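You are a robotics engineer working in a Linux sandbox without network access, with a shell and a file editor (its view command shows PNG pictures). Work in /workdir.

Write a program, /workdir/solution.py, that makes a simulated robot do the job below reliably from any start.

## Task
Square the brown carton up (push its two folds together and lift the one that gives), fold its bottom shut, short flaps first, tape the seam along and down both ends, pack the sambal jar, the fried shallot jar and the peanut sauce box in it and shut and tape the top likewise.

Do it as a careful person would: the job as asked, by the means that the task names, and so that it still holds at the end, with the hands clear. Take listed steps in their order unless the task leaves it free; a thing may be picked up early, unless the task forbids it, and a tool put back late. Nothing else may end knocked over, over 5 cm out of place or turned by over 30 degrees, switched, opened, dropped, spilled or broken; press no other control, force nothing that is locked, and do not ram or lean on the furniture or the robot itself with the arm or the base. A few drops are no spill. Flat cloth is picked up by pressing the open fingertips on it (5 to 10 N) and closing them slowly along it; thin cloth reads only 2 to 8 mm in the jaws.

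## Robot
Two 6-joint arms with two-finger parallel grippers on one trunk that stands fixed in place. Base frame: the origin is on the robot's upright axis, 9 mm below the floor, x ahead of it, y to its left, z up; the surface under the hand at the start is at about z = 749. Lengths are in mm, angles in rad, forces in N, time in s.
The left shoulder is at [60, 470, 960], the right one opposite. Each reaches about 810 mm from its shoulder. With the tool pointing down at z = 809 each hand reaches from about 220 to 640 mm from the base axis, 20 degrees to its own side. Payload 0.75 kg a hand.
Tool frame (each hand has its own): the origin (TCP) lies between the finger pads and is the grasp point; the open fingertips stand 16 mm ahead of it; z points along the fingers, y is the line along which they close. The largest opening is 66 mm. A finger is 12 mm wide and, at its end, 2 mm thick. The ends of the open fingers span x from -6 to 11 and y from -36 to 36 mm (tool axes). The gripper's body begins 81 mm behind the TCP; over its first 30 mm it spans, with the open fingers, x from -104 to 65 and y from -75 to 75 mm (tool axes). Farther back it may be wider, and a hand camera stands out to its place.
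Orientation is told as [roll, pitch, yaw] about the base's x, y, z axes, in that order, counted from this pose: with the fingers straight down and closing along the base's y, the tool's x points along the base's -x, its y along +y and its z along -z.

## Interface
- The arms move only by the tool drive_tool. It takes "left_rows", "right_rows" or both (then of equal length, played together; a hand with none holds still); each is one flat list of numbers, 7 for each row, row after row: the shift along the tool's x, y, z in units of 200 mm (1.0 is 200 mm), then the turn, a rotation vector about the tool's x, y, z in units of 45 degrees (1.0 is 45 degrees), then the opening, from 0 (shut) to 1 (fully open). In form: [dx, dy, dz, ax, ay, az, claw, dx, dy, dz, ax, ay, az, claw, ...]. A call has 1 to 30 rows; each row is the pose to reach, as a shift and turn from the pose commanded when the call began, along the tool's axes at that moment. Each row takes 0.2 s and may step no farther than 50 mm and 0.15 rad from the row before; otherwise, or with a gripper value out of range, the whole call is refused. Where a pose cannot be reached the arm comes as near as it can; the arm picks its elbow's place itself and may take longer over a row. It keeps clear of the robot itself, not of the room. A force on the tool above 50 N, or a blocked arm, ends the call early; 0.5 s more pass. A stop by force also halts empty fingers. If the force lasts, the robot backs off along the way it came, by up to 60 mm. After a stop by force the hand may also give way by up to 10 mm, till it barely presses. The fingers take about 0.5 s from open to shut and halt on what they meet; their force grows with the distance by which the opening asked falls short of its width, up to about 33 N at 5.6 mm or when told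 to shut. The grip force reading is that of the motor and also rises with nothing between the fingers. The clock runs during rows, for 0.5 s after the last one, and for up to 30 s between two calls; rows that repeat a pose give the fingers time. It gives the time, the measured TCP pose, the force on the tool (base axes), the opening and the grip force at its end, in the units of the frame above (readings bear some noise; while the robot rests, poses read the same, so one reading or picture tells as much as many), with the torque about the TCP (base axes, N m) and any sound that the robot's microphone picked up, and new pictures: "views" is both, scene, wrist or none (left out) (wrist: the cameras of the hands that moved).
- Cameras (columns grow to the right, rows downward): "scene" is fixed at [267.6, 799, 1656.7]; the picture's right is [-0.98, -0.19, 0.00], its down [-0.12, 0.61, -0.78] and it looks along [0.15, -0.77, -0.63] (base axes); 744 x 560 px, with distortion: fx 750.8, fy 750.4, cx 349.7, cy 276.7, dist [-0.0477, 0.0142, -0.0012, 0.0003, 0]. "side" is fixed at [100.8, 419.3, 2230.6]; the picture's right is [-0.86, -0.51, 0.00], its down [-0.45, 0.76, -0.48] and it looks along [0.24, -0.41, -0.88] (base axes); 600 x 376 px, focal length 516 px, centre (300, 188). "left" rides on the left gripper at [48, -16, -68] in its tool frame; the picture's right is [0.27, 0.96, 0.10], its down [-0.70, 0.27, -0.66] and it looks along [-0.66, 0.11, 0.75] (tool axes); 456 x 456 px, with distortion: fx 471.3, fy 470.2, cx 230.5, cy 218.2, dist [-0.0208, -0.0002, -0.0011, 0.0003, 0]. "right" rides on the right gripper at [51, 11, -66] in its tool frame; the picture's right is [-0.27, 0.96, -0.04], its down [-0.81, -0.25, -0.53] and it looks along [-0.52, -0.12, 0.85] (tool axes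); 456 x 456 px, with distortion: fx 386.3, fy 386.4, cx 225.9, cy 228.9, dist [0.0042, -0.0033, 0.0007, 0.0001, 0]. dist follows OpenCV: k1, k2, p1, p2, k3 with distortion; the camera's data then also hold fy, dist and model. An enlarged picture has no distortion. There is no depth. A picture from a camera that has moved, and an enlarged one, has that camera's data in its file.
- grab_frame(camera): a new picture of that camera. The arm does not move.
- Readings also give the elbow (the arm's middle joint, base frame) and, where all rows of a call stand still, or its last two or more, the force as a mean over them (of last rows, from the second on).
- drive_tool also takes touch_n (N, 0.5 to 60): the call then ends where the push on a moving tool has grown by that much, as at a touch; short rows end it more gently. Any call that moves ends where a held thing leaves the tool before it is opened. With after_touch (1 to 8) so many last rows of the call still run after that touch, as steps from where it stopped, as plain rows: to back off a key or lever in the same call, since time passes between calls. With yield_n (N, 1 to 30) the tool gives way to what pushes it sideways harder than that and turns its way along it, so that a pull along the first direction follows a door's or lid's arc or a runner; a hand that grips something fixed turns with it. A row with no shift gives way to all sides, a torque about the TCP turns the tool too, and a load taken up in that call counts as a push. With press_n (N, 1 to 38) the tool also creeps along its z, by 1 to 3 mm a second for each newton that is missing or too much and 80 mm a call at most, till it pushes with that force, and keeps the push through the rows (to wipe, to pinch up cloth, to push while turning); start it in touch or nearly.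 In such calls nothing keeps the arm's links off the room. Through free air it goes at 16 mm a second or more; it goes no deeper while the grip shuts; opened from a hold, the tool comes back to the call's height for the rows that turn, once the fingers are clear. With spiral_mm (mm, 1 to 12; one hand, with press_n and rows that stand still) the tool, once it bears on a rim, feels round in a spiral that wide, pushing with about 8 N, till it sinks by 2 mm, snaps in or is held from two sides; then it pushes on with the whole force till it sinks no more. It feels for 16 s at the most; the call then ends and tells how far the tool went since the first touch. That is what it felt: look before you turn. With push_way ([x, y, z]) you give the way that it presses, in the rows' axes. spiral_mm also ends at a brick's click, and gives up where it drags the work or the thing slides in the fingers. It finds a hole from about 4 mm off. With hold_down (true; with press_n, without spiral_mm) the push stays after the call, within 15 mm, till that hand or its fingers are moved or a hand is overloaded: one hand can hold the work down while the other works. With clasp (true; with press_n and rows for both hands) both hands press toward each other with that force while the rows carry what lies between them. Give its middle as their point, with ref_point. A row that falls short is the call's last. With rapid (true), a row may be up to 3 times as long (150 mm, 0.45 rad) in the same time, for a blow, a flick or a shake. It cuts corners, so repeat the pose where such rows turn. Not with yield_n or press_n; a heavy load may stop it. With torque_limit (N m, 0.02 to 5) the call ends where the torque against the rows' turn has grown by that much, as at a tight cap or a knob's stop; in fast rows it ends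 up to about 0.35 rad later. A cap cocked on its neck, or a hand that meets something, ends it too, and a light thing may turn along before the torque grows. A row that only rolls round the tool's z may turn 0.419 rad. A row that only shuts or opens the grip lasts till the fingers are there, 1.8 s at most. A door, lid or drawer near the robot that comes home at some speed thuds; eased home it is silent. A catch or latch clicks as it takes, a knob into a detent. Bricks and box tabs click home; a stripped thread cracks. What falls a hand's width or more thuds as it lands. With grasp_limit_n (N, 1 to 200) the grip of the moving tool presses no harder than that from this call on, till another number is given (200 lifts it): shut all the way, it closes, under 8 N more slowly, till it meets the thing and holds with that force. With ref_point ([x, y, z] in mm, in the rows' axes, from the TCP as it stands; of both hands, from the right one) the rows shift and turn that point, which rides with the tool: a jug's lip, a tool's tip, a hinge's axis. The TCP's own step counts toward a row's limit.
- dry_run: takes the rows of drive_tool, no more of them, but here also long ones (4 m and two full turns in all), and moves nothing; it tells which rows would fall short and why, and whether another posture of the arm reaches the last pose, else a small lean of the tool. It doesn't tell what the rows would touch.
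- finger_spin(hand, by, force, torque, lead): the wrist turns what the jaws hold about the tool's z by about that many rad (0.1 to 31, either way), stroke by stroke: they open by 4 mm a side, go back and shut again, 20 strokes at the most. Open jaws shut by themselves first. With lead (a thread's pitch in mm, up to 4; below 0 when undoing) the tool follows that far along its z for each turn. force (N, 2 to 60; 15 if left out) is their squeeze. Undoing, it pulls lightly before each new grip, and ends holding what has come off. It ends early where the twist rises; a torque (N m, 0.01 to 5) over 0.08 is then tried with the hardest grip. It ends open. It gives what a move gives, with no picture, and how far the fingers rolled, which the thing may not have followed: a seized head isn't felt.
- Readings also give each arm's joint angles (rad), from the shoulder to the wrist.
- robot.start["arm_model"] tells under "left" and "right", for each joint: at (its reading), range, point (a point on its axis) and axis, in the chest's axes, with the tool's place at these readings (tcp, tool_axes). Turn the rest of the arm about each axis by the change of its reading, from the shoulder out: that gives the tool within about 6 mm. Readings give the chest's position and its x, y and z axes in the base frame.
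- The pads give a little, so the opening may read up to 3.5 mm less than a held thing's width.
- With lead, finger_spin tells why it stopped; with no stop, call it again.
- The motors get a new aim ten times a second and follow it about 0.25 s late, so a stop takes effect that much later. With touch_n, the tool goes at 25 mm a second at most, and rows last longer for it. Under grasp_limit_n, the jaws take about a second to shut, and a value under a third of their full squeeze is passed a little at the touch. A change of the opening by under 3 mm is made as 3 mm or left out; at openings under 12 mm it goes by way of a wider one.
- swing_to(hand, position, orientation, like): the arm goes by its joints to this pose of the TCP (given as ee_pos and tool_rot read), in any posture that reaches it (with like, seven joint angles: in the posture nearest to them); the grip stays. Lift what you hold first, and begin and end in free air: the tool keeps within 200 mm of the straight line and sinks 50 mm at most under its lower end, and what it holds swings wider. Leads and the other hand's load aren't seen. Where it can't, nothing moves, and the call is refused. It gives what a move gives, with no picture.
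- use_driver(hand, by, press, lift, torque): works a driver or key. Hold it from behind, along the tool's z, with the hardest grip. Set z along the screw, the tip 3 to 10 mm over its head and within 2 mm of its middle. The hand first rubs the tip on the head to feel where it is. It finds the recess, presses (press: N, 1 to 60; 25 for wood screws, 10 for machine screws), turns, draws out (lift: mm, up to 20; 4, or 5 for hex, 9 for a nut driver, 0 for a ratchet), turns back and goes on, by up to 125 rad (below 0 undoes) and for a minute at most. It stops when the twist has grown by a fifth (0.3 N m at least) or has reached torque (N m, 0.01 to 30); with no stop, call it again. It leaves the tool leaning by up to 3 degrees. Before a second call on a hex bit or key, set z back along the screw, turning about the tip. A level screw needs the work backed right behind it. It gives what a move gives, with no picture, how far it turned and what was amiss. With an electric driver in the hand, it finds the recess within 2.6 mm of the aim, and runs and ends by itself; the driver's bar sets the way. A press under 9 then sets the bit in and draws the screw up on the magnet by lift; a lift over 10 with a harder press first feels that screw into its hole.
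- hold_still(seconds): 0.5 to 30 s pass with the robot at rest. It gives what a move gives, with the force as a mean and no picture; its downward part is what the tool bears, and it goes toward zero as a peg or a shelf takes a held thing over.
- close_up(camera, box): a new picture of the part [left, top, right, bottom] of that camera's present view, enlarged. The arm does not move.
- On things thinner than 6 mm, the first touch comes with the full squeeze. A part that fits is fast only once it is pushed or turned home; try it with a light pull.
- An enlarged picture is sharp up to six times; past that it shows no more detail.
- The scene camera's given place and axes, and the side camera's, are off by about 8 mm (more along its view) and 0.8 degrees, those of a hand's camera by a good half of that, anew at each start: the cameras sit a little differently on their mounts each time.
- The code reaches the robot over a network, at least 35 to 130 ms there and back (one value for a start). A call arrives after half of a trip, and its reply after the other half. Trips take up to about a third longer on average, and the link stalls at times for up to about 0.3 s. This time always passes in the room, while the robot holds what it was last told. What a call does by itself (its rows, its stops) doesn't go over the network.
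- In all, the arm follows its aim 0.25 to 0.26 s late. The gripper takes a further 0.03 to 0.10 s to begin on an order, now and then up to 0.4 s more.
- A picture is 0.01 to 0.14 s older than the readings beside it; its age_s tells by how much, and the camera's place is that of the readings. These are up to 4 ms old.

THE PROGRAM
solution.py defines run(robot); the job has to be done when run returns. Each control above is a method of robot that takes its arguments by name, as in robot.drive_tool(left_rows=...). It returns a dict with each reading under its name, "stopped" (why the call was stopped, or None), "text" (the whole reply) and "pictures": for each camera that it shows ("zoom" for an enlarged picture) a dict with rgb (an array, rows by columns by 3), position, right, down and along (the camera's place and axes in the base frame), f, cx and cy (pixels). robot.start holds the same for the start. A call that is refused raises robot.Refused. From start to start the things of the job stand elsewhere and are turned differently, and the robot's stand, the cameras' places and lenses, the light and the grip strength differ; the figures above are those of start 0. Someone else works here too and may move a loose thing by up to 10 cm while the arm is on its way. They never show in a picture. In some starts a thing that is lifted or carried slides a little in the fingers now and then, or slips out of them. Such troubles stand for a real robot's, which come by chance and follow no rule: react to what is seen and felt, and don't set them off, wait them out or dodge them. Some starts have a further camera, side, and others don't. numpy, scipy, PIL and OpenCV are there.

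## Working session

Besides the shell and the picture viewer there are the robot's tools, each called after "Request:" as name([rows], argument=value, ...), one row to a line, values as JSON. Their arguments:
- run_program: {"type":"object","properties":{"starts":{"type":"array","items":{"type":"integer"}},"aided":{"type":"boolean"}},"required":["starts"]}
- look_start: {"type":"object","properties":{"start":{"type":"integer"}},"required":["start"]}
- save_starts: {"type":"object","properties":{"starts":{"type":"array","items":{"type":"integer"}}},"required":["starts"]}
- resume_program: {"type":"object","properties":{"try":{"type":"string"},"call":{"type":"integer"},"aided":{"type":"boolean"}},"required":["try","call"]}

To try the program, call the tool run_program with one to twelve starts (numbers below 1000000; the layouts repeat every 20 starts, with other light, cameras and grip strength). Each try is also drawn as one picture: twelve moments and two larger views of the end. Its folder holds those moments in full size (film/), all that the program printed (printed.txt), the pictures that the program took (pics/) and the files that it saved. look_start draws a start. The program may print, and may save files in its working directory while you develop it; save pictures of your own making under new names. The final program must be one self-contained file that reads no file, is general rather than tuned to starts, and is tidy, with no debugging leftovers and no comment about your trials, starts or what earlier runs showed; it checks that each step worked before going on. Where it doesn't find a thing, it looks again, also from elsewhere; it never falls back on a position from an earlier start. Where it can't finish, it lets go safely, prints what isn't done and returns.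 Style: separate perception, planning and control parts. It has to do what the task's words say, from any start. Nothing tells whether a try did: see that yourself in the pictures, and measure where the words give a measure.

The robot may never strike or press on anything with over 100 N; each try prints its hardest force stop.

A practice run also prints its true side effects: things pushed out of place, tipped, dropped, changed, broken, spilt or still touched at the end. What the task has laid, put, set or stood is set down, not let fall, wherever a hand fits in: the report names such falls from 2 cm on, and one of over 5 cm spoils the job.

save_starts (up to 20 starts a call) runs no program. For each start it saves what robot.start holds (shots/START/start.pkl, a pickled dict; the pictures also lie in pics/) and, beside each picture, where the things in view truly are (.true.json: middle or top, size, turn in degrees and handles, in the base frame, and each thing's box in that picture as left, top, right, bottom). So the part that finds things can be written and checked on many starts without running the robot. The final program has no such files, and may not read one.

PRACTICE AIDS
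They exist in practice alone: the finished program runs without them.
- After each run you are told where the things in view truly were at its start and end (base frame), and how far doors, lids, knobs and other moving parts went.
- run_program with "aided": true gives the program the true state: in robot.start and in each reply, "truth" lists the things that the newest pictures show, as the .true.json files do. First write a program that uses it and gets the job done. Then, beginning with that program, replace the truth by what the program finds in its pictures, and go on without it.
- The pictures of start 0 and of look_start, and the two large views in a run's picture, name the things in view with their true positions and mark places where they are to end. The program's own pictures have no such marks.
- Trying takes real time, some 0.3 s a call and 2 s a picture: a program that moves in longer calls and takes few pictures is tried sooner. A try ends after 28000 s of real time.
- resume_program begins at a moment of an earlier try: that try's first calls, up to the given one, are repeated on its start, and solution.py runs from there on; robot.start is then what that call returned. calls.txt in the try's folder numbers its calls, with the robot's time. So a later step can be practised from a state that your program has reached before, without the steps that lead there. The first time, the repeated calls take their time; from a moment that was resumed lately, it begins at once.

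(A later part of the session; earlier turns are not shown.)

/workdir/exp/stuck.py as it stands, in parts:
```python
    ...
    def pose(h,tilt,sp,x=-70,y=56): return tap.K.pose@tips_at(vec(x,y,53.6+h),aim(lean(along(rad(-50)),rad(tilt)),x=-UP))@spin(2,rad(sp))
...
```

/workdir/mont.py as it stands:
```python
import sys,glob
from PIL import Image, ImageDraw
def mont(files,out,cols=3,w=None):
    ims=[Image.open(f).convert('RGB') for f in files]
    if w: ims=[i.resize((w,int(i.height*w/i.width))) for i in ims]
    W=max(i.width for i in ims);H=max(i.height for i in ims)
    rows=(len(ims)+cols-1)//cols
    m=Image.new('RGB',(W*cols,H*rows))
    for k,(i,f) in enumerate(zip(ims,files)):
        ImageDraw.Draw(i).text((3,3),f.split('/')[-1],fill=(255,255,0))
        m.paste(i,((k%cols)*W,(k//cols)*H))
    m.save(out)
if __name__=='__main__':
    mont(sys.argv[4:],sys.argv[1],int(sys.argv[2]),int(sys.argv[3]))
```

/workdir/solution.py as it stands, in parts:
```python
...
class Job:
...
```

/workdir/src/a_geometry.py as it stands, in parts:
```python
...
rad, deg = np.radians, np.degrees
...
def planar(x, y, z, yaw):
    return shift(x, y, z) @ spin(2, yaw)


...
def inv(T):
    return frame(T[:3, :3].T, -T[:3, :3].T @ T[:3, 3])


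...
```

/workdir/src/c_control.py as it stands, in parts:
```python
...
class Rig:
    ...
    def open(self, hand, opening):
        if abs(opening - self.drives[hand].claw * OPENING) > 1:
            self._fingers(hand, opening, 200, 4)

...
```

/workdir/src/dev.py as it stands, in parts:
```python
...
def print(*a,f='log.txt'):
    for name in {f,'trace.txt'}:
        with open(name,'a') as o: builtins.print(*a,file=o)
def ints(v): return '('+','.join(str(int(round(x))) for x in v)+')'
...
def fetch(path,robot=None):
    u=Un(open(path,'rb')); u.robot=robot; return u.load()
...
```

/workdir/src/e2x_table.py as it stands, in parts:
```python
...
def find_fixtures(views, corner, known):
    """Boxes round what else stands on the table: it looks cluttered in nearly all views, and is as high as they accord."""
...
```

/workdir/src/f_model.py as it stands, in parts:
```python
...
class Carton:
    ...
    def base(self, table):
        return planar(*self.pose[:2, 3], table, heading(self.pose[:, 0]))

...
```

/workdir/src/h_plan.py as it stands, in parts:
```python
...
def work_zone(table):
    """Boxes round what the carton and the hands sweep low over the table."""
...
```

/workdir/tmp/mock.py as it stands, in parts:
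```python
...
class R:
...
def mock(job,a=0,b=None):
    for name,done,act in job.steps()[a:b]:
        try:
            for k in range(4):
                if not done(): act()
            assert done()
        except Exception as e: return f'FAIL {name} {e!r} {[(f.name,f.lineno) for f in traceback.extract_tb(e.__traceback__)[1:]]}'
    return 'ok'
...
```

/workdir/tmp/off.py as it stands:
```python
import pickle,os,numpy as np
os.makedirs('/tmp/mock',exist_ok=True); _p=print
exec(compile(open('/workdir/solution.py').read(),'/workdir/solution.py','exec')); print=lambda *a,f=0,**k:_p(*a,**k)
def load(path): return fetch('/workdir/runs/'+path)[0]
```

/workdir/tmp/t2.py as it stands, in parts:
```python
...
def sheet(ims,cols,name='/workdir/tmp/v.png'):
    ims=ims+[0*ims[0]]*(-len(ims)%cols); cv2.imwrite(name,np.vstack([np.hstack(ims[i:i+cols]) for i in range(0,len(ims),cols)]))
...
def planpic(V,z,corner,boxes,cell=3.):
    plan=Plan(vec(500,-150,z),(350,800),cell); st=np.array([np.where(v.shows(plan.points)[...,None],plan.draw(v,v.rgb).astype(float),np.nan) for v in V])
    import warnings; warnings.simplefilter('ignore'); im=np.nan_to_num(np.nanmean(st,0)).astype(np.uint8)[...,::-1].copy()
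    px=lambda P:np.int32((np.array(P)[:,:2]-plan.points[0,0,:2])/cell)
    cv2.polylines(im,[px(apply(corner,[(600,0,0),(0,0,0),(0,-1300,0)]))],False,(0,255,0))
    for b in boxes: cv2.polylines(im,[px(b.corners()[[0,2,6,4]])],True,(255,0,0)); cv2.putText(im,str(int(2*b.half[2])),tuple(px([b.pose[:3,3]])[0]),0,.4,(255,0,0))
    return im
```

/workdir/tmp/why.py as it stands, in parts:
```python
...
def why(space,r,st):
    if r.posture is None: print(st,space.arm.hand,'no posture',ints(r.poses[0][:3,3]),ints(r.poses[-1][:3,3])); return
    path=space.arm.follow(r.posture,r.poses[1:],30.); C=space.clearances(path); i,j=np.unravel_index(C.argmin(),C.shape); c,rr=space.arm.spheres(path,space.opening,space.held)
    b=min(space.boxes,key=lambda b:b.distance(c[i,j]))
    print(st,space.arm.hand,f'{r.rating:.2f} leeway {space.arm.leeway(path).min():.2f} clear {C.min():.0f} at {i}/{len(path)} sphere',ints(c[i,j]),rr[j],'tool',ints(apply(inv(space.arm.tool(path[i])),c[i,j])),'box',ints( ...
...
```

```bash
cd /workdir; grep -n "class Gun" -A45 src/f_model.py
```

```text
111:class Gun:
112-    """The tape gun. As it lies on its plate, its frame is under its middle, with x from handle to head.
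113-
114-    After a fall it may rest rolled about that x by some quarter turns.
115-    """
116-    pose: np.ndarray
117-    quarters: int = 0
118-
119-    ROLLER, ROLLER_RADIUS = vec(141.5, -49.5, 29), 12.
120-    ROLL, ROLL_RADIUS = vec(36, 9.5, 0), 54.
121-    TAPE = 48.                       # its width
122-    MASS, BALANCE = .4, vec(25, 0, 29)
123-    GRASP = tips_at(vec(-38, -18, 22), TOOL_DOWN)
124-    HANDLE = Box.spanning((-153, -28.5, 13), (-22, -7, 44))
125-
126-    @classmethod
127-    def rests(cls, base):
128-        """The gun in each way it can rest on a level frame: on either side, on its roller, or at any pitch on its roll's rim."""
129-        ways = [(0, np.eye(4)), (2, shift(58 * UP)), (3, shift(45 * UP) @ spin(1, rad(-6.4)))]
130-        ways += [(1, shift(cls.ROLL_RADIUS * UP) @ spin(1, pitch) @ shift(-cls.ROLL[0], 0, cls.ROLL[1]))
131-                 for pitch in rad(np.linspace(-21.5, 49, 10))]
132-        return [cls(base @ pose @ spin(0, -quarters * np.pi / 2), quarters) for quarters, pose in ways]
133-
134-    def boxes(self):
135-        spans = [((-18, -45, 0), (90, 64, 56)), ((80, -62, 0), (154, -10, 58)), ((-153, -30, 0), (-18, -6, 46))]
136-        return [Box.spanning(*span, self.pose) for span in spans]
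137-
138-    def spheres(self):
139-        spheres = np.r_[[(*(self.ROLL + 32 * along(a) + 29 * UP), 30) for a in np.arange(8) * np.pi / 4],
140-                        *[beads((135, -42, z, 20), (105, -28, z, 22), 2) for z in (14, 44)],
141-                        beads((-140, -18, 29, 20), (-30, -18, 29, 20), 6)]
142-        return np.c_[apply(self.pose, spheres[:, :3]), spheres[:, 3]]
143-
144-
145-def inside(corner, points):
146-    """How far points lie inside the table's edges that meet in its near left corner."""
147-    return (apply(inv(corner), points)[..., :2] * [1, -1]).min(-1)
148-
149-
150-@dataclass
151-class Scene:
152-    """What is known of the table and the things on it."""
153-    table: float
154-    fixtures: list                   # boxes round what is to be left alone
155-    carton: Carton = None
156-    gun: Gun = None
```

```bash
cd /workdir; grep -h "is not where it was" runs/0[5-7]*/log.txt | sort | uniq -c; cat tmp/why.py; cat tmp/mock.py | head -60; ls runs/070_start27 runs/070_start17 | grep state | tr '\n' ' '
```

```text
      1 Trying to pack the jars and the box: the fried shallot jar is not where it was
      1 Trying to pack the jars and the box: the peanut sauce box is not where it was
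      1 Trying to pack the jars and the box: the sambal jar is not where it was
      1 Trying to set the goods aside: the fried shallot jar is not where it was
      4 Trying to set the goods aside: the peanut sauce box is not where it was
__name__='x'; exec(open('/workdir/tmp/mock.py').read())
def refix(job,run):
    d=fetch(glob.glob(f'/workdir/runs/{run}/see*fixtures.pkl')[-1]); job.scene.fixtures=find_fixtures(d['views'],*d['more'])
LOG=[]; _br=best_reach
def best_reach(space,ways,room=20.):
    r=_br(space,ways,room); LOG.append((space,r,[f.name for f in traceback.extract_stack()[-4:-1]])); return r
def why(space,r,st):
    if r.posture is None: print(st,space.arm.hand,'no posture',ints(r.poses[0][:3,3]),ints(r.poses[-1][:3,3])); return
    path=space.arm.follow(r.posture,r.poses[1:],30.); C=space.clearances(path); i,j=np.unravel_index(C.argmin(),C.shape); c,rr=space.arm.spheres(path,space.opening,space.held)
    b=min(space.boxes,key=lambda b:b.distance(c[i,j]))
    print(st,space.arm.hand,f'{r.rating:.2f} leeway {space.arm.leeway(path).min():.2f} clear {C.min():.0f} at {i}/{len(path)} sphere',ints(c[i,j]),rr[j],'tool',ints(apply(inv(space.arm.tool(path[i])),c[i,j])),'box',ints(b.pose[:3,3]),ints(b.half),round(b.distance(c[i,j])-rr[j]))
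if len(sys.argv)>1:
  for path in sys.argv[2:]:
    job,i,n,T=fetch('/workdir/runs/'+path,R())
    if path<'057': refix(job,path.split('/')[0])
    LOG.clear(); m=mock(job,i); print(path,m,[(g.name[:4],ints(g.pose[:2,3]),round(deg(heading(g.pose[:,0])))) for g in job.scene.goods.values()])
    if m!='ok':
        for x in LOG[-int(sys.argv[1]):]: why(*x)
"""offline dry run with a perfect robot and a world that follows the plans: python3 tmp/mock.py RUN/stateN.pkl ..."""
exec(open('/workdir/tmp/t2.py').read()); os.chdir('/tmp/mock')
Rig.joints=lambda s,h: s.drives[h].goal
Rig.opening=lambda s,h: s.drives[h].claw*66 or s.w.get(h,0)
def _grip(s,h,force=200): s.drives[h].claw=0; s.w[h]=21 if force==200 else 44; return s.w[h]
def _open(s,h,o): s.drives[h].claw=o/66; s.w[h]=0
Rig.grip=_grip; Rig.open=_open; Rig.w={}
Rig.lag=lambda s,h: vec(0,0,4*('depth' in sys._getframe(1).f_locals))
class R:
    Refused=KeyError
    def __getattr__(s,n): return lambda **k: dict(stopped=None,text='',heard='rip')
Eyes._confirm=lambda s,n,t,v:t
for n in('find_box','find_jars','find_gun','find_packed','find_carton'): setattr(Eyes,n,lambda *a:None)
Eyes.check_hold=lambda s,*a:Gun.GRASP
Eyes._overview=lambda *a:[]; Cameras.take=lambda *a:None
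def mock(job,a=0,b=None):
    for name,done,act in job.steps()[a:b]:
        try:
            for k in range(4):
                if not done(): act()
            assert done()
        except Exception as e: return f'FAIL {name} {e!r} {[(f.name,f.lineno) for f in traceback.extract_tb(e.__traceback__)[1:]]}'
    return 'ok'
if __name__=='__main__':
  for path in sys.argv[1:]:
    job,i,n,T=fetch('/workdir/runs/'+path,R()); t0=time.time(); print(path,mock(job,i),round(time.time()-t0))
state0.pkl state122.pkl state176.pkl state200.pkl state277.pkl state358.pkl state463.pkl state490.pkl state521.pkl state606.pkl state61.pkl state619.pkl state632.pkl state645.pkl state0.pkl state116.pkl state171.pkl state195.pkl state253.pkl state370.pkl state389.pkl state407.pkl state425.pkl state61.pkl 
```

```bash
cd /workdir; cat src/g_route.py
```

```text
# ======================================================================================
# Planning: clearance and routes through free air
# ======================================================================================

TRUNK = Box.spanning((-400, -700, 0), (182, 700, 838))
ROOM = [TRUNK,
        Box.spanning((-900, -2000, 0), (-130, 2000, 3000)),
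        Box.spanning((-900, -2000, 1480), (2000, 2000, 3000)),
        Box.spanning((-900, -2000, 0), (2000, -870, 3000)),
        Box.spanning((-900, 870, 0), (2000, 2000, 3000)),
        Box.spanning((780, -2000, 0), (2000, 2000, 3000)),
        Box.spanning((710, -2000, 1000), (2000, 2000, 3000))]
# Until the table is surveyed, the arms keep high over it, and higher still over its back.
TABLE_HEIGHT = 741.
UNSURVEYED = [Box.spanning((150, -1200, 0), (1500, 900, 850)), Box.spanning((620, -800, 0), (1500, 400, 1040))]
# The parts of the table (middle, half widths) in which things are looked for.
GOODS_AREA, GUN_AREA = ((470, 120), (290, 420)), ((460, -520), (290, 420))
# Places (x, y) at which the hands look in the survey, and the headings of their looks in degrees.
SURVEY = {"left": [(350, 420, 20), (560, 420, 50), (600, 240, -20), (430, 80, -40)],
          "right": [(420, -640, -20), (600, -380, 0), (580, -120, 40)]}


class Space:
    """What one arm has to keep clear of: boxes, and the other arm in a posture."""

    ARM_GAP = 15.

    def __init__(self, rig, hand, boxes, other=None, opening=None, held=None):
        self.arm, drive, rest = rig.arms[hand], rig.drives[hand], rig.drives[OTHER[hand]]
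        self.boxes = ROOM + list(boxes)
        self.opening = rig.opening(hand) if opening is None else opening
        self.held = drive.held if held is None else held
        centres, radii = rig.arms[OTHER[hand]].spheres(rest.goal if other is None else other,
                                                       rig.opening(OTHER[hand]), rest.held)
        self.other = centres[0], radii + self.ARM_GAP

    def clearances(self, postures):
        """For each posture, how far each of the arm's spheres is from anything."""
        centres, radii = self.arm.spheres(postures, self.opening, self.held)
        others, sizes = self.other
        square = (centres ** 2).sum(-1)[..., None] - 2 * centres @ others.T + (others ** 2).sum(-1)
        nearest = (np.sqrt(np.maximum(square, 0)) - sizes).min(-1)
        for box in self.boxes:
            nearest = np.minimum(nearest, box.distance(centres))
        return nearest - radii

    def clearance(self, postures):
        return self.clearances(postures).min()

    def rate(self, poses, room=20.):
        """How well the arm can go through some poses (up to 1; below 0, not at all), and in which posture it begins.

        The rating falls near the joints' ends and with less room than this round the arm.
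        """
        best = (-np.inf, None)
        for q in self.arm.postures(poses[0]):
            path = self.arm.follow(q, poses[1:], 30.)
            if path is not None and self.arm.unfolded(path).all():
                ease = min(self.arm.leeway(path).min() / .3, self.clearance(path) / room, 1)
                if ease * (1 if q[4] > 0 else .7) > best[0]:
                    best = (ease * (1 if q[4] > 0 else .7), q)
        return best

    def route(self, start, goal):
        """A joint path that keeps a wide margin if it can, and near its ends as much as they have themselves."""
        ends = np.array([start, goal])
        at_ends = self.clearances(ends)
        places = self.arm.spheres(ends, self.opening, self.held)[0]
        weights = vec(600, 600, 450, 250, 300, 150) + (0 if self.held is None else 100)

        def line(a, b):
            return np.linspace(a, b, int(norm((b - a) * weights) / 22) + 2)

        def free(a, b):
            path = line(a, b)
            for postures in (path[4::8], path):
                if len(postures):
                    centres = self.arm.spheres(postures, self.opening, self.held)[0]
                    need = np.minimum(*(c - 1.5 + .2 * norm(centres - p) for c, p in zip(at_ends, places)))
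                    if (self.clearances(postures) < np.minimum(need, margin)).any():
                        return False
                    if not self.arm.unfolded(postures).all():
                        return False
            return True

        for margin in (25, 14, 6):
            corners = [start, goal] if free(start, goal) else self._search(start, goal, free, weights)
            if corners:
                return np.concatenate([line(a, b) for a, b in itertools.pairwise(corners)])
        raise Trouble(f"the {self.arm.hand} arm finds no free way")

    def _search(self, start, goal, free, weights):
        """Corners of a free path, from two random trees grown toward each other; None if they do not meet."""
        random = np.random.default_rng(0)
        spread = vec(.5, .7, .7, .8, .7, .6)
        low = np.maximum(np.minimum(start, goal) - spread, np.maximum(self.arm.low + .05, [-9, -9, .4, -9, -9, -9]))
        high = np.minimum(np.maximum(start, goal) + spread, self.arm.high - .05)
        low[4] = max(low[4], min(.25, start[4], goal[4]))
        trees = [[[start]], [[goal]]]
        for tree in trees:
            pose = self.arm.tool(tree[0][0])
            for away, distance in itertools.product((UP, -pose[:3, 2]), (50, 120)):
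                q = self.arm.joints(shift(distance * away) @ pose, tree[0][0])
                if q is not None and free(tree[0][0], q):
                    tree.append(tree[0] + [q])

        def nearest(tree, q):
            return min(tree, key=lambda branch: norm((branch[-1] - q) * weights))

        for turn in range(1500):
            target = random.uniform(low, high)
            branch = nearest(trees[turn % 2], target)
            q = branch[-1] + (target - branch[-1]) * min(1, random.uniform(40, 300) / norm((target - branch[-1]) * weights))
            if not free(branch[-1], q):
                continue
            trees[turn % 2].append(branch + [q])
            meeting = nearest(trees[1 - turn % 2], q)
            if free(q, meeting[-1]):
                corners = (branch + [q] + meeting[::-1])[::-1 if turn % 2 else 1]
                for _ in range(50):
                    (i, a), (j, b) = (divmod(t, 1) for t in np.sort(random.uniform(0, len(corners) - 1, 2)))
                    i, j = int(i), int(j)
                    a, b = (corners[k] + t * (corners[k + 1] - corners[k]) for k, t in ((i, a), (j, b)))
                    if i < j and free(a, b):
                        corners = corners[:i + 1] + [a, b] + corners[j + 1:]
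                return corners
        return None


def travel(rig, hand, posture, boxes, speed=220.):
    """Take an arm through free air to a posture."""
    if np.abs(posture - rig.drives[hand].goal).max() > 1e-3:
        rig.traverse(hand, Space(rig, hand, boxes).route(rig.drives[hand].goal, posture), speed)


def viewpoint(cameras, space, target, ray, distance):
    """A free posture in which a hand's camera looks at a point, about along a ray and from a distance, or None."""
    random, arm = np.random.default_rng(0), space.arm
    back, upright = inv(cameras.mount(arm.hand)), UP + unit(level(target - arm.shoulder))
    for spread in np.linspace(0, 1, 600):
        look = unit(ray + .4 * spread * random.normal(size=3))
        camera = frame(aim(look, y=upright + 8 * spread * random.normal(size=3)),
                       target - distance * (1 + .2 * spread * random.normal()) * look)
        q = arm.joints(camera @ spin(0, -.1) @ back)
        if q is not None and arm.leeway(q) > .12 and abs(q[3]) < 1.9 and arm.unfolded(q) and space.clearance(q) > 40:
            return q
    return None


def viewpoints(cameras, space, target, seed, count=60):
    """Random free postures in which a hand's camera looks at a point from above."""
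    random, arm, found = np.random.default_rng(seed), space.arm, []
    back = inv(cameras.mount(arm.hand))
    for _ in range(60 * count):
        ray = unit(random.normal(size=3))
        if ray[2] > -.55:
            continue
        camera = frame(aim(ray, x=random.normal(size=3)), target - random.uniform(330, 560) * ray)
        q = arm.joints(camera @ spin(0, -.1) @ back)
        if q is not None and arm.leeway(q) > .12 and abs(q[3]) < 1.7 and abs(q[5]) < 2.2 \
                and arm.unfolded(q) and space.clearance(q) > 45:
            found.append(q)
            if len(found) == count:
                break
    return np.reshape(found, (-1, 6))


def most_varied(postures, count, first):
    """Some postures that differ most from each other, in an order that keeps the ways short."""
    weights = vec(1.5, 1.5, 1.5, 1, 1.5, .7)
    chosen = list(postures[:1])
    while len(chosen) < min(count, len(postures)):
        chosen.append(max(postures, key=lambda q: norm((np.array(chosen) - q) * weights).min()))
    tour = [first]
    while chosen:
        tour.append(chosen.pop(int(np.argmin(norm(np.array(chosen) - tour[-1])))))
    return tour[1:]
```

```bash
cd /workdir; python3 tmp/why.py 1 070_start17/state606.pkl; python3 tmp/why.py 16 070_start27/state370.pkl; head -20 tmp/t2.py; sed -n 1,110p src/f_model.py; sed -n 150,200p src/f_model.py
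```

```text
070_start17/state606.pkl FAIL fold its top shut Trouble('the left hand cannot reach its work') [('fold', 2795), ('fold_flaps', 2497), ('begin_at_carton', 2298), ('begin', 2292), ('require', 28)] [('pean', '(408,15)', -178), ('samb', '(405,-54)', -89), ('frie', '(402,81)', 91)]
['fold', 'fold_flaps', 'begin_at_carton'] left -0.20 leeway 0.50 clear -4 at 3/10 sphere (509,246,827) 18.0 tool (-98,-11,-113) box (625,222,774) (118,26,39) -4
070_start27/state370.pkl FAIL stand it upright Trouble('the left hand cannot reach its work') [('turn_upright', 2812), ('clasp_carton', 2435), ('begin', 2292), ('require', 28)] [('pean', '(448,285)', 175), ('samb', '(595,216)', 0), ('frie', '(559,312)', 0)]
['turn_upright', 'clasp_carton', 'plan_clasp'] left -2.79 leeway 0.30 clear -32 at 33/35 sphere (422,286,757) 18.0 tool (-98,-11,-113) box (448,285,761) (41,24,18) -32
['turn_upright', 'clasp_carton', 'plan_clasp'] right 0.16 leeway 0.05 clear 10 at 1/35 sphere (550,-273,771) 18.0 tool (-98,-11,-113) box (825,-150,372) (675,1050,372) 10
['turn_upright', 'clasp_carton', 'plan_clasp'] left no posture (345,59,860) (415,170,861)
['turn_upright', 'clasp_carton', 'plan_clasp'] right 0.11 leeway 0.05 clear 10 at 1/35 sphere (550,-273,771) 18.0 tool (-98,-11,-113) box (825,-150,372) (675,1050,372) 10
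['turn_upright', 'clasp_carton', 'plan_clasp'] left -2.55 leeway 0.31 clear -29 at 31/35 sphere (422,248,732) 18.0 tool (-98,-11,-113) box (825,-150,372) (675,1050,372) -29
['turn_upright', 'clasp_carton', 'plan_clasp'] right 0.16 leeway 0.05 clear 10 at 1/35 sphere (550,-273,771) 18.0 tool (-98,-11,-113) box (825,-150,372) (675,1050,372) 10
['turn_upright', 'clasp_carton', 'plan_clasp'] left no posture (345,59,860) (415,155,861)
['turn_upright', 'clasp_carton', 'plan_clasp'] right 0.11 leeway 0.05 clear 10 at 1/35 sphere (550,-273,771) 18.0 tool (-98,-11,-113) box (825,-150,372) (675,1050,372) 10
['turn_upright', 'clasp_carton', 'plan_clasp'] left -2.55 leeway 0.33 clear -29 at 31/35 sphere (422,228,732) 18.0 tool (-98,-11,-113) box (825,-150,372) (675,1050,372) -29
['turn_upright', 'clasp_carton', 'plan_clasp'] right 0.16 leeway 0.05 clear 10 at 1/35 sphere (550,-273,771) 18.0 tool (-98,-11,-113) box (825,-150,372) (675,1050,372) 10
['turn_upright', 'clasp_carton', 'plan_clasp'] left no posture (345,59,860) (415,135,861)
['turn_upright', 'clasp_carton', 'plan_clasp'] right 0.11 leeway 0.05 clear 10 at 1/35 sphere (550,-273,771) 18.0 tool (-98,-11,-113) box (825,-150,372) (675,1050,372) 10
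['turn_upright', 'clasp_carton', 'plan_clasp'] left -2.55 leeway 0.34 clear -29 at 31/35 sphere (422,203,732) 18.0 tool (-98,-11,-113) box (825,-150,372) (675,1050,372) -29
['turn_upright', 'clasp_carton', 'plan_clasp'] right 0.16 leeway 0.05 clear 10 at 1/35 sphere (550,-273,771) 18.0 tool (-98,-11,-113) box (825,-150,372) (675,1050,372) 10
['turn_upright', 'clasp_carton', 'plan_clasp'] left no posture (345,59,860) (415,110,861)
['turn_upright', 'clasp_carton', 'plan_clasp'] right 0.11 leeway 0.05 clear 10 at 1/35 sphere (550,-273,771) 18.0 tool (-98,-11,-113) box (825,-150,372) (675,1050,372) 10
exec(open('/workdir/tmp/off.py').read()); import glob
def tgood(d,n):
    t=d['truth'][n]; return Good(n,d['off']@planar(*t['centre'][:2],t['foot_top_z'][0],rad(t['yaw'])*('box' in n)),vec(*t['size']),'jar' in n)
def tgun(d):
    t=d['truth']['red tape gun']; return Gun(d['off']@planar(*t['centre'][:2],t['foot_top_z'][0],rad(t['yaw'])))
def err(a,b,per=2*np.pi): return f"({a.pose[0,3]-b.pose[0,3]:.1f},{a.pose[1,3]-b.pose[1,3]:.1f},{deg(wrap(heading(a.pose[:,0])-heading(b.pose[:,0]),per)):.1f})"
def crop(v,things,size=300,others=()):
    W=[Wire(t) for t in things]; px=v.project(W[0].points); lo,hi=px.min(0),px.max(0); c=(lo+hi)/2; h=(hi-lo).max()*.62; k=size/(2*h)
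    im=cv2.warpAffine(v.rgb[...,::-1].copy(),np.array([[k,0,size/2-k*c[0]],[0,k,size/2-k*c[1]]]),(size,size),flags=cv2.INTER_CUBIC)
    for w,col in zip(W,((255,0,0),(0,255,0))):
        for a in (v.project(w.points[w.seen(v,others)&v.shows(w.points)])-c)*k+size/2: cv2.circle(im,tuple(np.round(a).astype(int)),1,col,-1)
    return im
def sheet(ims,cols,name='/workdir/tmp/v.png'):
    ims=ims+[0*ims[0]]*(-len(ims)%cols); cv2.imwrite(name,np.vstack([np.hstack(ims[i:i+cols]) for i in range(0,len(ims),cols)]))
def tcart(d):
    K=d['true']; K=replace(K,pose=d['off']@K.pose); b=K.base(d['scene'].table)
    return Carton.lying(b,K.skew) if K.pose[2,2]<.7 else Carton(b@shift(0,0,50 if K.pose[2,3]-b[2,3]<80 else Carton.RIM),K.flaps,K.skew)
def planpic(V,z,corner,boxes,cell=3.):
    plan=Plan(vec(500,-150,z),(350,800),cell); st=np.array([np.where(v.shows(plan.points)[...,None],plan.draw(v,v.rgb).astype(float),np.nan) for v in V])
    import warnings; warnings.simplefilter('ignore'); im=np.nan_to_num(np.nanmean(st,0)).astype(np.uint8)[...,::-1].copy()

# ======================================================================================
# Models of the things
# ======================================================================================

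SIDES = (X, Y, -X, -Y)                       # outward from a carton's walls; even ones are short
END = {"left": -1, "right": 1}               # the end of the carton at which each hand works
FAR, NEAR = 1, 3                             # its long sides, as it stands before the robot
UPPER, LOWER = 0, 1
JARS, BOX = ("sambal jar", "fried shallot jar"), "peanut sauce box"      # the jar with the redder lid first


@dataclass
class Carton:
    """The carton as a tube. Its frame lies in its middle, with x along its length and z along the tube.

    flaps holds how far each flap is folded in, at the +z end and at the -z end; skew is how
    far the short walls lean toward +x from the wall at -y.
    """
    pose: np.ndarray
    flaps: np.ndarray = field(default_factory=lambda: np.zeros((2, 4)))
    skew: float = 0.

    BOARD, FLAP = 3.6, 71.2
    HALF = vec(101.8, 71.8, 0)               # to the middle of the board
    HINGE = (44.2, 48.)                      # along z, for short and long flaps
    SPAN = (67.2, 97.3)                      # half of their widths
    OUTER = vec(103.6, 73.6, 50.)            # half of its size when shut
    RIM = HINGE[1] + FLAP

    @classmethod
    def lying(cls, base, skew):
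        """The tube on a long wall, given a level frame on the table under that wall's middle."""
        return cls(base @ shift(cls.OUTER[1] * UP) @ spin(0, np.pi / 2), skew=skew)

    def base(self, table):
        return planar(*self.pose[:2, 3], table, heading(self.pose[:, 0]))

    def standing(self):
        return self.pose[2, 2] > .7

    def folded(self):
        """Whether the upper short flaps lie under the long ones, which spring half open till they are taped."""
        return (self.flaps[UPPER] > rad([65, 30, 65, 30])).all()

    def shut(self, end):
        return self.flaps[end].min() > rad(80)

    def askew(self):
        """Whether it stands open at both ends and so far out of square that a push on its short flaps would flatten it."""
        return self.standing() and not self.folded() and not self.shut(LOWER) and self.skew > rad(1.5)

    def contains(self, good):
        return self.standing() and Box(self.pose, self.OUTER).distance(good.box().pose[:3, 3]) <= 0

    def turned_over(self):
        """The same carton with its frame's z toward its other end."""
        return Carton(self.pose @ spin(0, np.pi), self.flaps[::-1, [0, 3, 2, 1]])

    def wall(self, side):
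        """Frame in the middle of a wall, with x outward and z along the tube."""
        shear = np.array([[1, np.sin(self.skew), 0], [0, np.cos(self.skew), 0], [0, 0, 1]])
        foot = -self.HALF * Y
        middle = foot + shear @ (SIDES[side] * self.HALF - foot)
        return self.pose @ planar(*middle, heading(SIDES[side]) - (0 if side % 2 else self.skew))

    def flap(self, side, angle=None, end=UPPER):
        """Frame in the middle of a flap's hinge, with x out of its outer face and z along the flap."""
        angle = self.flaps[end, side] if angle is None else angle
        return self.wall(side) @ spin(0, end * np.pi) @ shift(0, 0, self.HINGE[side % 2]) @ spin(1, -angle)

    def panels(self):
        """Its four walls and eight flaps."""
        half = self.BOARD / 2
        walls = [Box(self.wall(s), vec(half, self.HALF[1 - s % 2], self.HINGE[s % 2])) for s in range(4)]
        return walls + [Box.spanning((-half, -self.SPAN[s % 2], 0), (half, self.SPAN[s % 2], self.FLAP), self.flap(s, end=e))
                        for e in (UPPER, LOWER) for s in range(4)]

    def bounds(self):
        corners = apply(inv(self.pose), np.concatenate([panel.corners() for panel in self.panels()]))
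        return Box.spanning(corners.min(0), corners.max(0), self.pose)


@dataclass
class Good:
    """A jar or box to be packed. Its frame lies under its middle, with x along a box's long side."""
    name: str
    pose: np.ndarray
    size: np.ndarray
    round: bool

    LID = .85                        # of a jar's width

    def fallen(self):
        return self.pose[2, 2] < .7

    def toppled(self):
        """The jar on its side, with its middle over the same spot and its lid toward its frame's x."""
        return replace(self, pose=self.pose @ shift(-self.size[2] / 2, 0, self.size[0] / 2) @ spin(1, np.pi / 2))

    def box(self):
        return (Drum if self.round else Box)(self.pose @ shift(self.size[2] / 2 * UP), self.size / 2)

    def spheres(self):
        radius = self.size[1] / 2 + 5
        ends = vec(0, 0, self.size[2] / 2 - 20) if self.round else vec(self.size[0] / 2 - 20, 0, 0)
        return np.c_[apply(self.box().pose, [-ends, ends]), [radius, radius]]


@dataclass
@dataclass
class Scene:
    """What is known of the table and the things on it."""
    table: float
    fixtures: list                   # boxes round what is to be left alone
    carton: Carton = None
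    gun: Gun = None
    goods: dict = field(default_factory=dict)
    packed: list = field(default_factory=list)
    corner: np.ndarray = None        # frame in the table's near left corner
    gun_home: np.ndarray = None      # where the gun lay when it was first taken
    in_hand: str = None

    def loose_goods(self):
        return [good for name, good in self.goods.items() if name not in self.packed]

    def boxes(self, *but):
        but = (*but, self.in_hand)
        things = {name: [good.box()] for name, good in self.goods.items()}
        things["table"] = [Box.spanning((150, -1200, 0), (1500, 900, self.table))]
        things["carton"] = self.carton.panels() if self.carton else []
        things["gun"] = self.gun.boxes() if self.gun else []
        return self.fixtures + [box for name, boxes in things.items() if name not in but for box in boxes]
```

```bash
cd /workdir; ls runs/070_start17 | grep -v -E '^(see|state)'; ls runs/070_start17/film; sed -n 20,40p tmp/t2.py; cat src/e2x_table.py
```

```text
calls.txt
fail.pkl
film
film.png
log.txt
pics
printed.txt
solution.py
trace.txt
00_0s.png
01_35s.png
02_79s.png
03_143s.png
04_202s.png
05_285s.png
06_413s.png
07_602s.png
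08_839s.png
09_997s.png
10_1165s.png
11_1251s.png
    import warnings; warnings.simplefilter('ignore'); im=np.nan_to_num(np.nanmean(st,0)).astype(np.uint8)[...,::-1].copy()
    px=lambda P:np.int32((np.array(P)[:,:2]-plan.points[0,0,:2])/cell)
    cv2.polylines(im,[px(apply(corner,[(600,0,0),(0,0,0),(0,-1300,0)]))],False,(0,255,0))
    for b in boxes: cv2.polylines(im,[px(b.corners()[[0,2,6,4]])],True,(255,0,0)); cv2.putText(im,str(int(2*b.half[2])),tuple(px([b.pose[:3,3]])[0]),0,.4,(255,0,0))
    return im

# ======================================================================================
# Perception: the table and what else is on it
# ======================================================================================

def find_table_corner(views, places):
    """Frame in the table's near left corner, where its wood ends, given some places that are on it."""
    plan, warming = Plan(vec(places[:, 0].min() + 100, places[:, 1].max() - 150, places[0, 2]), (400, 800), 4.), 0
    for view in views:
        shown = view.shows(plan.points) & ~TRUNK.hides(plan.points, view.eye)
        warmth = cv2.GaussianBlur(plan.draw(view, view.tones(1) @ WARMTH), (0, 0), 1)
        slope = np.dstack(np.gradient(warmth)[::-1]) * cv2.erode(np.uint8(shown), np.ones((7, 7)))[..., None]
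        slope = slope - cv2.GaussianBlur(slope, (0, 0), 4)
        warming = warming + np.float32(unit(slope) * np.clip((norm(slope) - .004) / .03, 0, 1)[..., None])

    def edge(inward, least):
        """How clearly (and where) the wood begins along a direction, at least some way before all the places."""
        depth = plan.points @ inward
        lines = np.arange((places @ inward).min() - least, depth.min(), -4)[::-1]
        profile, _ = np.histogram(depth, lines, weights=warming @ inward[:2])
        return profile.max(), (lines[profile.argmax()] + 2) * inward

    corners = []
    for yaw in rad(np.arange(-24, 24.1, .5)):
        (front, x), (left, y) = edge(along(yaw), 10), edge(along(yaw - np.pi / 2), 35)
        corners.append((front + left, planar(*(x + y)[:2], places[0, 2], yaw)))
    return max(corners, key=lambda corner: corner[0])[1]


def clutter_mask(view, table, known):
    """Where a view shows, apart from some known boxes, something with far more sharp edges than a table top has."""
    free = np.uint8(view.room > 3)
    for box in known:
        view.cover(free, box.corners(), np.full(8, 12.))
    scale = min(1, norm(view.eye - view.on_level(view.centre, table)) / view.focal[0] / 2.5)
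    tones = view.tones(.5, 50) * np.float32([1, 1, .4])
    tones, free = (cv2.resize(image, None, fx=scale, fy=scale, interpolation=cv2.INTER_AREA) for image in (tones, free))
    mask = free * (np.hypot(norm(cv2.Sobel(tones, -1, 1, 0)), norm(cv2.Sobel(tones, -1, 0, 1))) > .5)
    for operation, size in ((cv2.MORPH_CLOSE, 31), (cv2.MORPH_OPEN, 11)):
        mask = cv2.morphologyEx(mask, operation, cv2.getStructuringElement(cv2.MORPH_ELLIPSE, (size, size)))
    return cv2.resize(mask * free + 2 * (1 - free), view.room.shape[::-1], interpolation=cv2.INTER_NEAREST)


def accord(views, points):
    """For the cells of a level grid, how alike the views look round them; they do where a surface is."""
    total, energy = 0, 0
    for view in views:
        image = sample(view.colour[..., 0], view.project(points))
        detail = np.tanh((image - cv2.GaussianBlur(image, (0, 0), 2.5)) / 20) * view.shows(points, 8)
        total, energy = total + detail, energy + detail ** 2
    return cv2.GaussianBlur(total ** 2 - energy, (0, 0), 4) / (cv2.GaussianBlur(energy, (0, 0), 4) + .2)


def heap_on(cells, heights):
    return Box.spanning(cells.min(0) - 3, cells.max(0) + (3, 3, 1.2 * np.percentile(heights, 80) + 15))


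def board_on(cells):
    """A list with a box round the leaflet, which leans back, if some cells of the table begin at its long straight foot."""
    front = np.array([cells[cells[:, 1] == y].min(0) for y in np.unique(cells[:, 1])])

    def foot(yaw, within=12):
        turned = apply(spin(2, -yaw), front)
        return turned[np.abs(turned[:, 0] - np.percentile(turned[:, 0], 20)) < within]

    yaw = max(rad(np.arange(-25, 31)), key=lambda yaw: len(foot(yaw, 4)))
    if len(foot(yaw)) < 45:
        return []
    base = spin(2, yaw) @ shift(foot(yaw)[:, 0].mean(), *foot(yaw)[:, 1:].min(0)) @ spin(1, rad(15))
    return [Box.spanning((0, -15, 0), (200, np.ptp(foot(yaw)[:, 1]) + 15, 330), base)]


def find_fixtures(views, corner, known):
    """Boxes round what else stands on the table: it looks cluttered in nearly all views, and is as high as they accord."""
    table = corner[2, 3]
    points, heights = Plan(vec(520, -150, table), (300, 800), 5.).points, np.arange(10, 290, 10)
    cluttered, clear = 0, 0
    for view in views:
        looks, shown = sample(clutter_mask(view, table, known), view.project(points), cv2.INTER_NEAREST), view.shows(points)
        cluttered, clear = cluttered + (shown & (looks == 1)), clear + (shown & (looks == 0))
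    foot = np.uint8((cluttered >= 2) & (cluttered > 2 * clear) & (inside(corner @ shift(50 * X), points) > 20))
    count, patches = cv2.connectedComponents(cv2.morphologyEx(foot, cv2.MORPH_OPEN, np.ones((7, 7))))
    tops = heights[np.argmax([accord(views, points + height * UP) for height in heights], 0)]
    strips, boxes = np.indices(foot.shape)[0] // 10, []
    for patch in (patches == label for label in range(1, count)):
        boxes += board_on(points[patch]) or [heap_on(points[cells], tops[cells])
                                             for cells in (patch & (strips == strip) for strip in np.unique(strips[patch]))]
    return boxes
```

```bash
cd /workdir; cat > tmp/k1.py <<'E'
exec(open('/workdir/tmp/t2.py').read())
ims=[]
for run in sys.argv[1:]:
    d=fetch(glob.glob(f'/workdir/runs/{run}/see*fixtures.pkl')[-1]); corner=d['more'][0]
    B=find_fixtures(d['views'],*d['more'])
    im=planpic(d['views'],corner[2,3],corner,B+work_zone(corner[2,3])[2:6],2.)
    ims.append(im[330:])
    print([(ints(b.pose[:3,3]),ints(b.half)) for b in B])
sheet(ims,3)
E
python3 tmp/k1.py 070_start17; python3 mont.py tmp/w.png 2 600 tmp/v.png runs/070_start17/film/11_1251s.png
```

```text
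[('(779,-290,872)', '(100,228,165)'), ('(608,182,774)', '(70,16,39)'), ('(625,222,774)', '(118,26,39)'), ('(640,272,774)', '(133,26,39)'), ('(648,322,768)', '(126,26,33)'), ('(675,352,756)', '(93,6,21)')]
```

View /workdir/tmp/w.png

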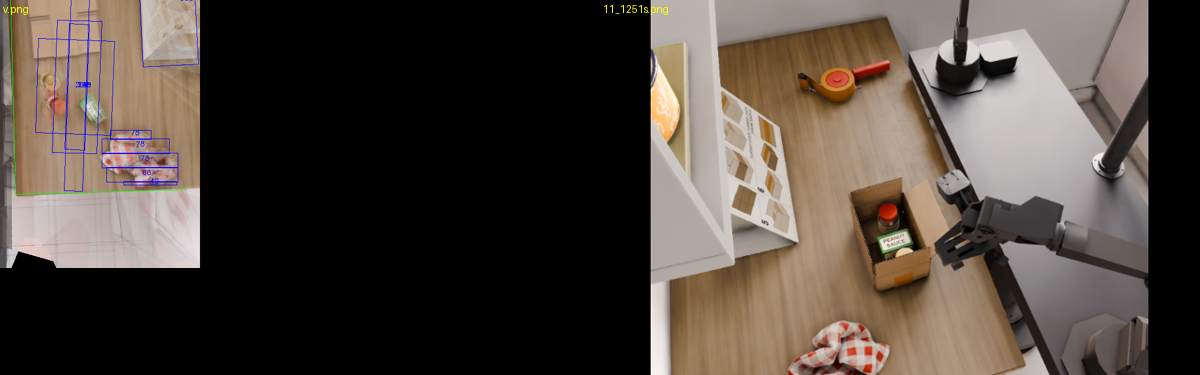

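```bash
cd /workdir; nproc; cat > tmp/k2.py <<'E'
import sys; A=sys.argv[1:]; sys.argv=sys.argv[:1]
exec(open('/workdir/tmp/why.py').read())
from multiprocessing import Pool
path,P=A[0],eval(A[1])
def one(a):
    job,i,n,T=fetch('/workdir/runs/'+path,R()); c=job.scene.carton
    c.pose=planar(P[0]+a[0],P[1]+a[1],0,P[2]+rad(a[2]))@inv(c.base(0))@c.pose
    if len(A)>3: Job.bring_carton=lambda *a:None
    m=mock(job,i,i+1); return '.' if m=='ok' else 'L' if 'left' in m else 'R' if 'right' in m else '?'
G=eval(A[2])
import __main__; __main__.one=one; one.__module__='__main__'
with Pool(8) as p: r=p.map(one,list(itertools.product(*G)))
r=np.array(r).reshape([len(g) for g in G])
print('rows dx',G[0],'groups dy',G[1],'chars yaw',G[2])
for row in r: print(' '.join(''.join(c) for c in row))
E
time python3 tmp/k2.py 070_start27/state370.pkl TAPING "[(-20,0,20),(-20,0,20),(-12,-8,-4,0,2,4,6,8,12)]"; time python3 tmp/k2.py 070_start17/state606.pkl FOLDING "[(-20,0,20),(-80,-60,-40,-20,0,20),(-8,0,8)]" x
```

```text
2
rows dx (-20, 0, 20) groups dy (-20, 0, 20) chars yaw (-12, -8, -4, 0, 2, 4, 6, 8, 12)
.....LLLL .....LLLL ......LLL
......LLL ......LLL .......LL
......LLL .......LL .......LL
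rows dx (-20, 0, 20) groups dy (-80, -60, -40, -20, 0, 20) chars yaw (-8, 0, 8)
... ... L.. L.. L.. L..
... LL. LL. LL. LL. LL.
L.. LL. LL. LL. LL. LL.
real	0m32.336s
user	1m2.910s
sys	0m0.658s

real	0m19.462s
user	0m37.912s
sys	0m0.427s
```

```bash
cd /workdir; for l in $(seq 0 19); do r=$(for d in runs/0[5-7]*; do s=${d##*start}; if [ $((s%20)) = $l ] && ls $d/see*fixtures.pkl >/dev/null 2>&1; then echo ${d#runs/}; fi; done | tail -1); echo -n "$r "; done > tmp/layouts.txt; cat tmp/layouts.txt; cat > tmp/k1.py <<'E'
exec(open('/workdir/tmp/t2.py').read())
ims=[]
for run in sys.argv[1:]:
    d=fetch(glob.glob(f'/workdir/runs/{run}/see*fixtures.pkl')[-1]); corner=d['more'][0]
    B=find_fixtures(d['views'],*d['more'])
    im=planpic(d['views'],corner[2,3],corner,B+work_zone(corner[2,3])[3:4],2.5)[210:600].copy(); cv2.putText(im,run[4:],(5,15),0,.5,(0,0,255),2)
    ims.append(im)
sheet(ims,7)
E
python3 tmp/k1.py $(cat tmp/layouts.txt)
```

```text
070_start20 056_start1 056_start2 067_start43 070_start4 062_start25 070_start6 070_start27 062_start28 062_start29 067_start10 070_start31 070_start32 070_start13 062_start34 067_start15 067_start56 070_start17 070_start18 070_start19 
```

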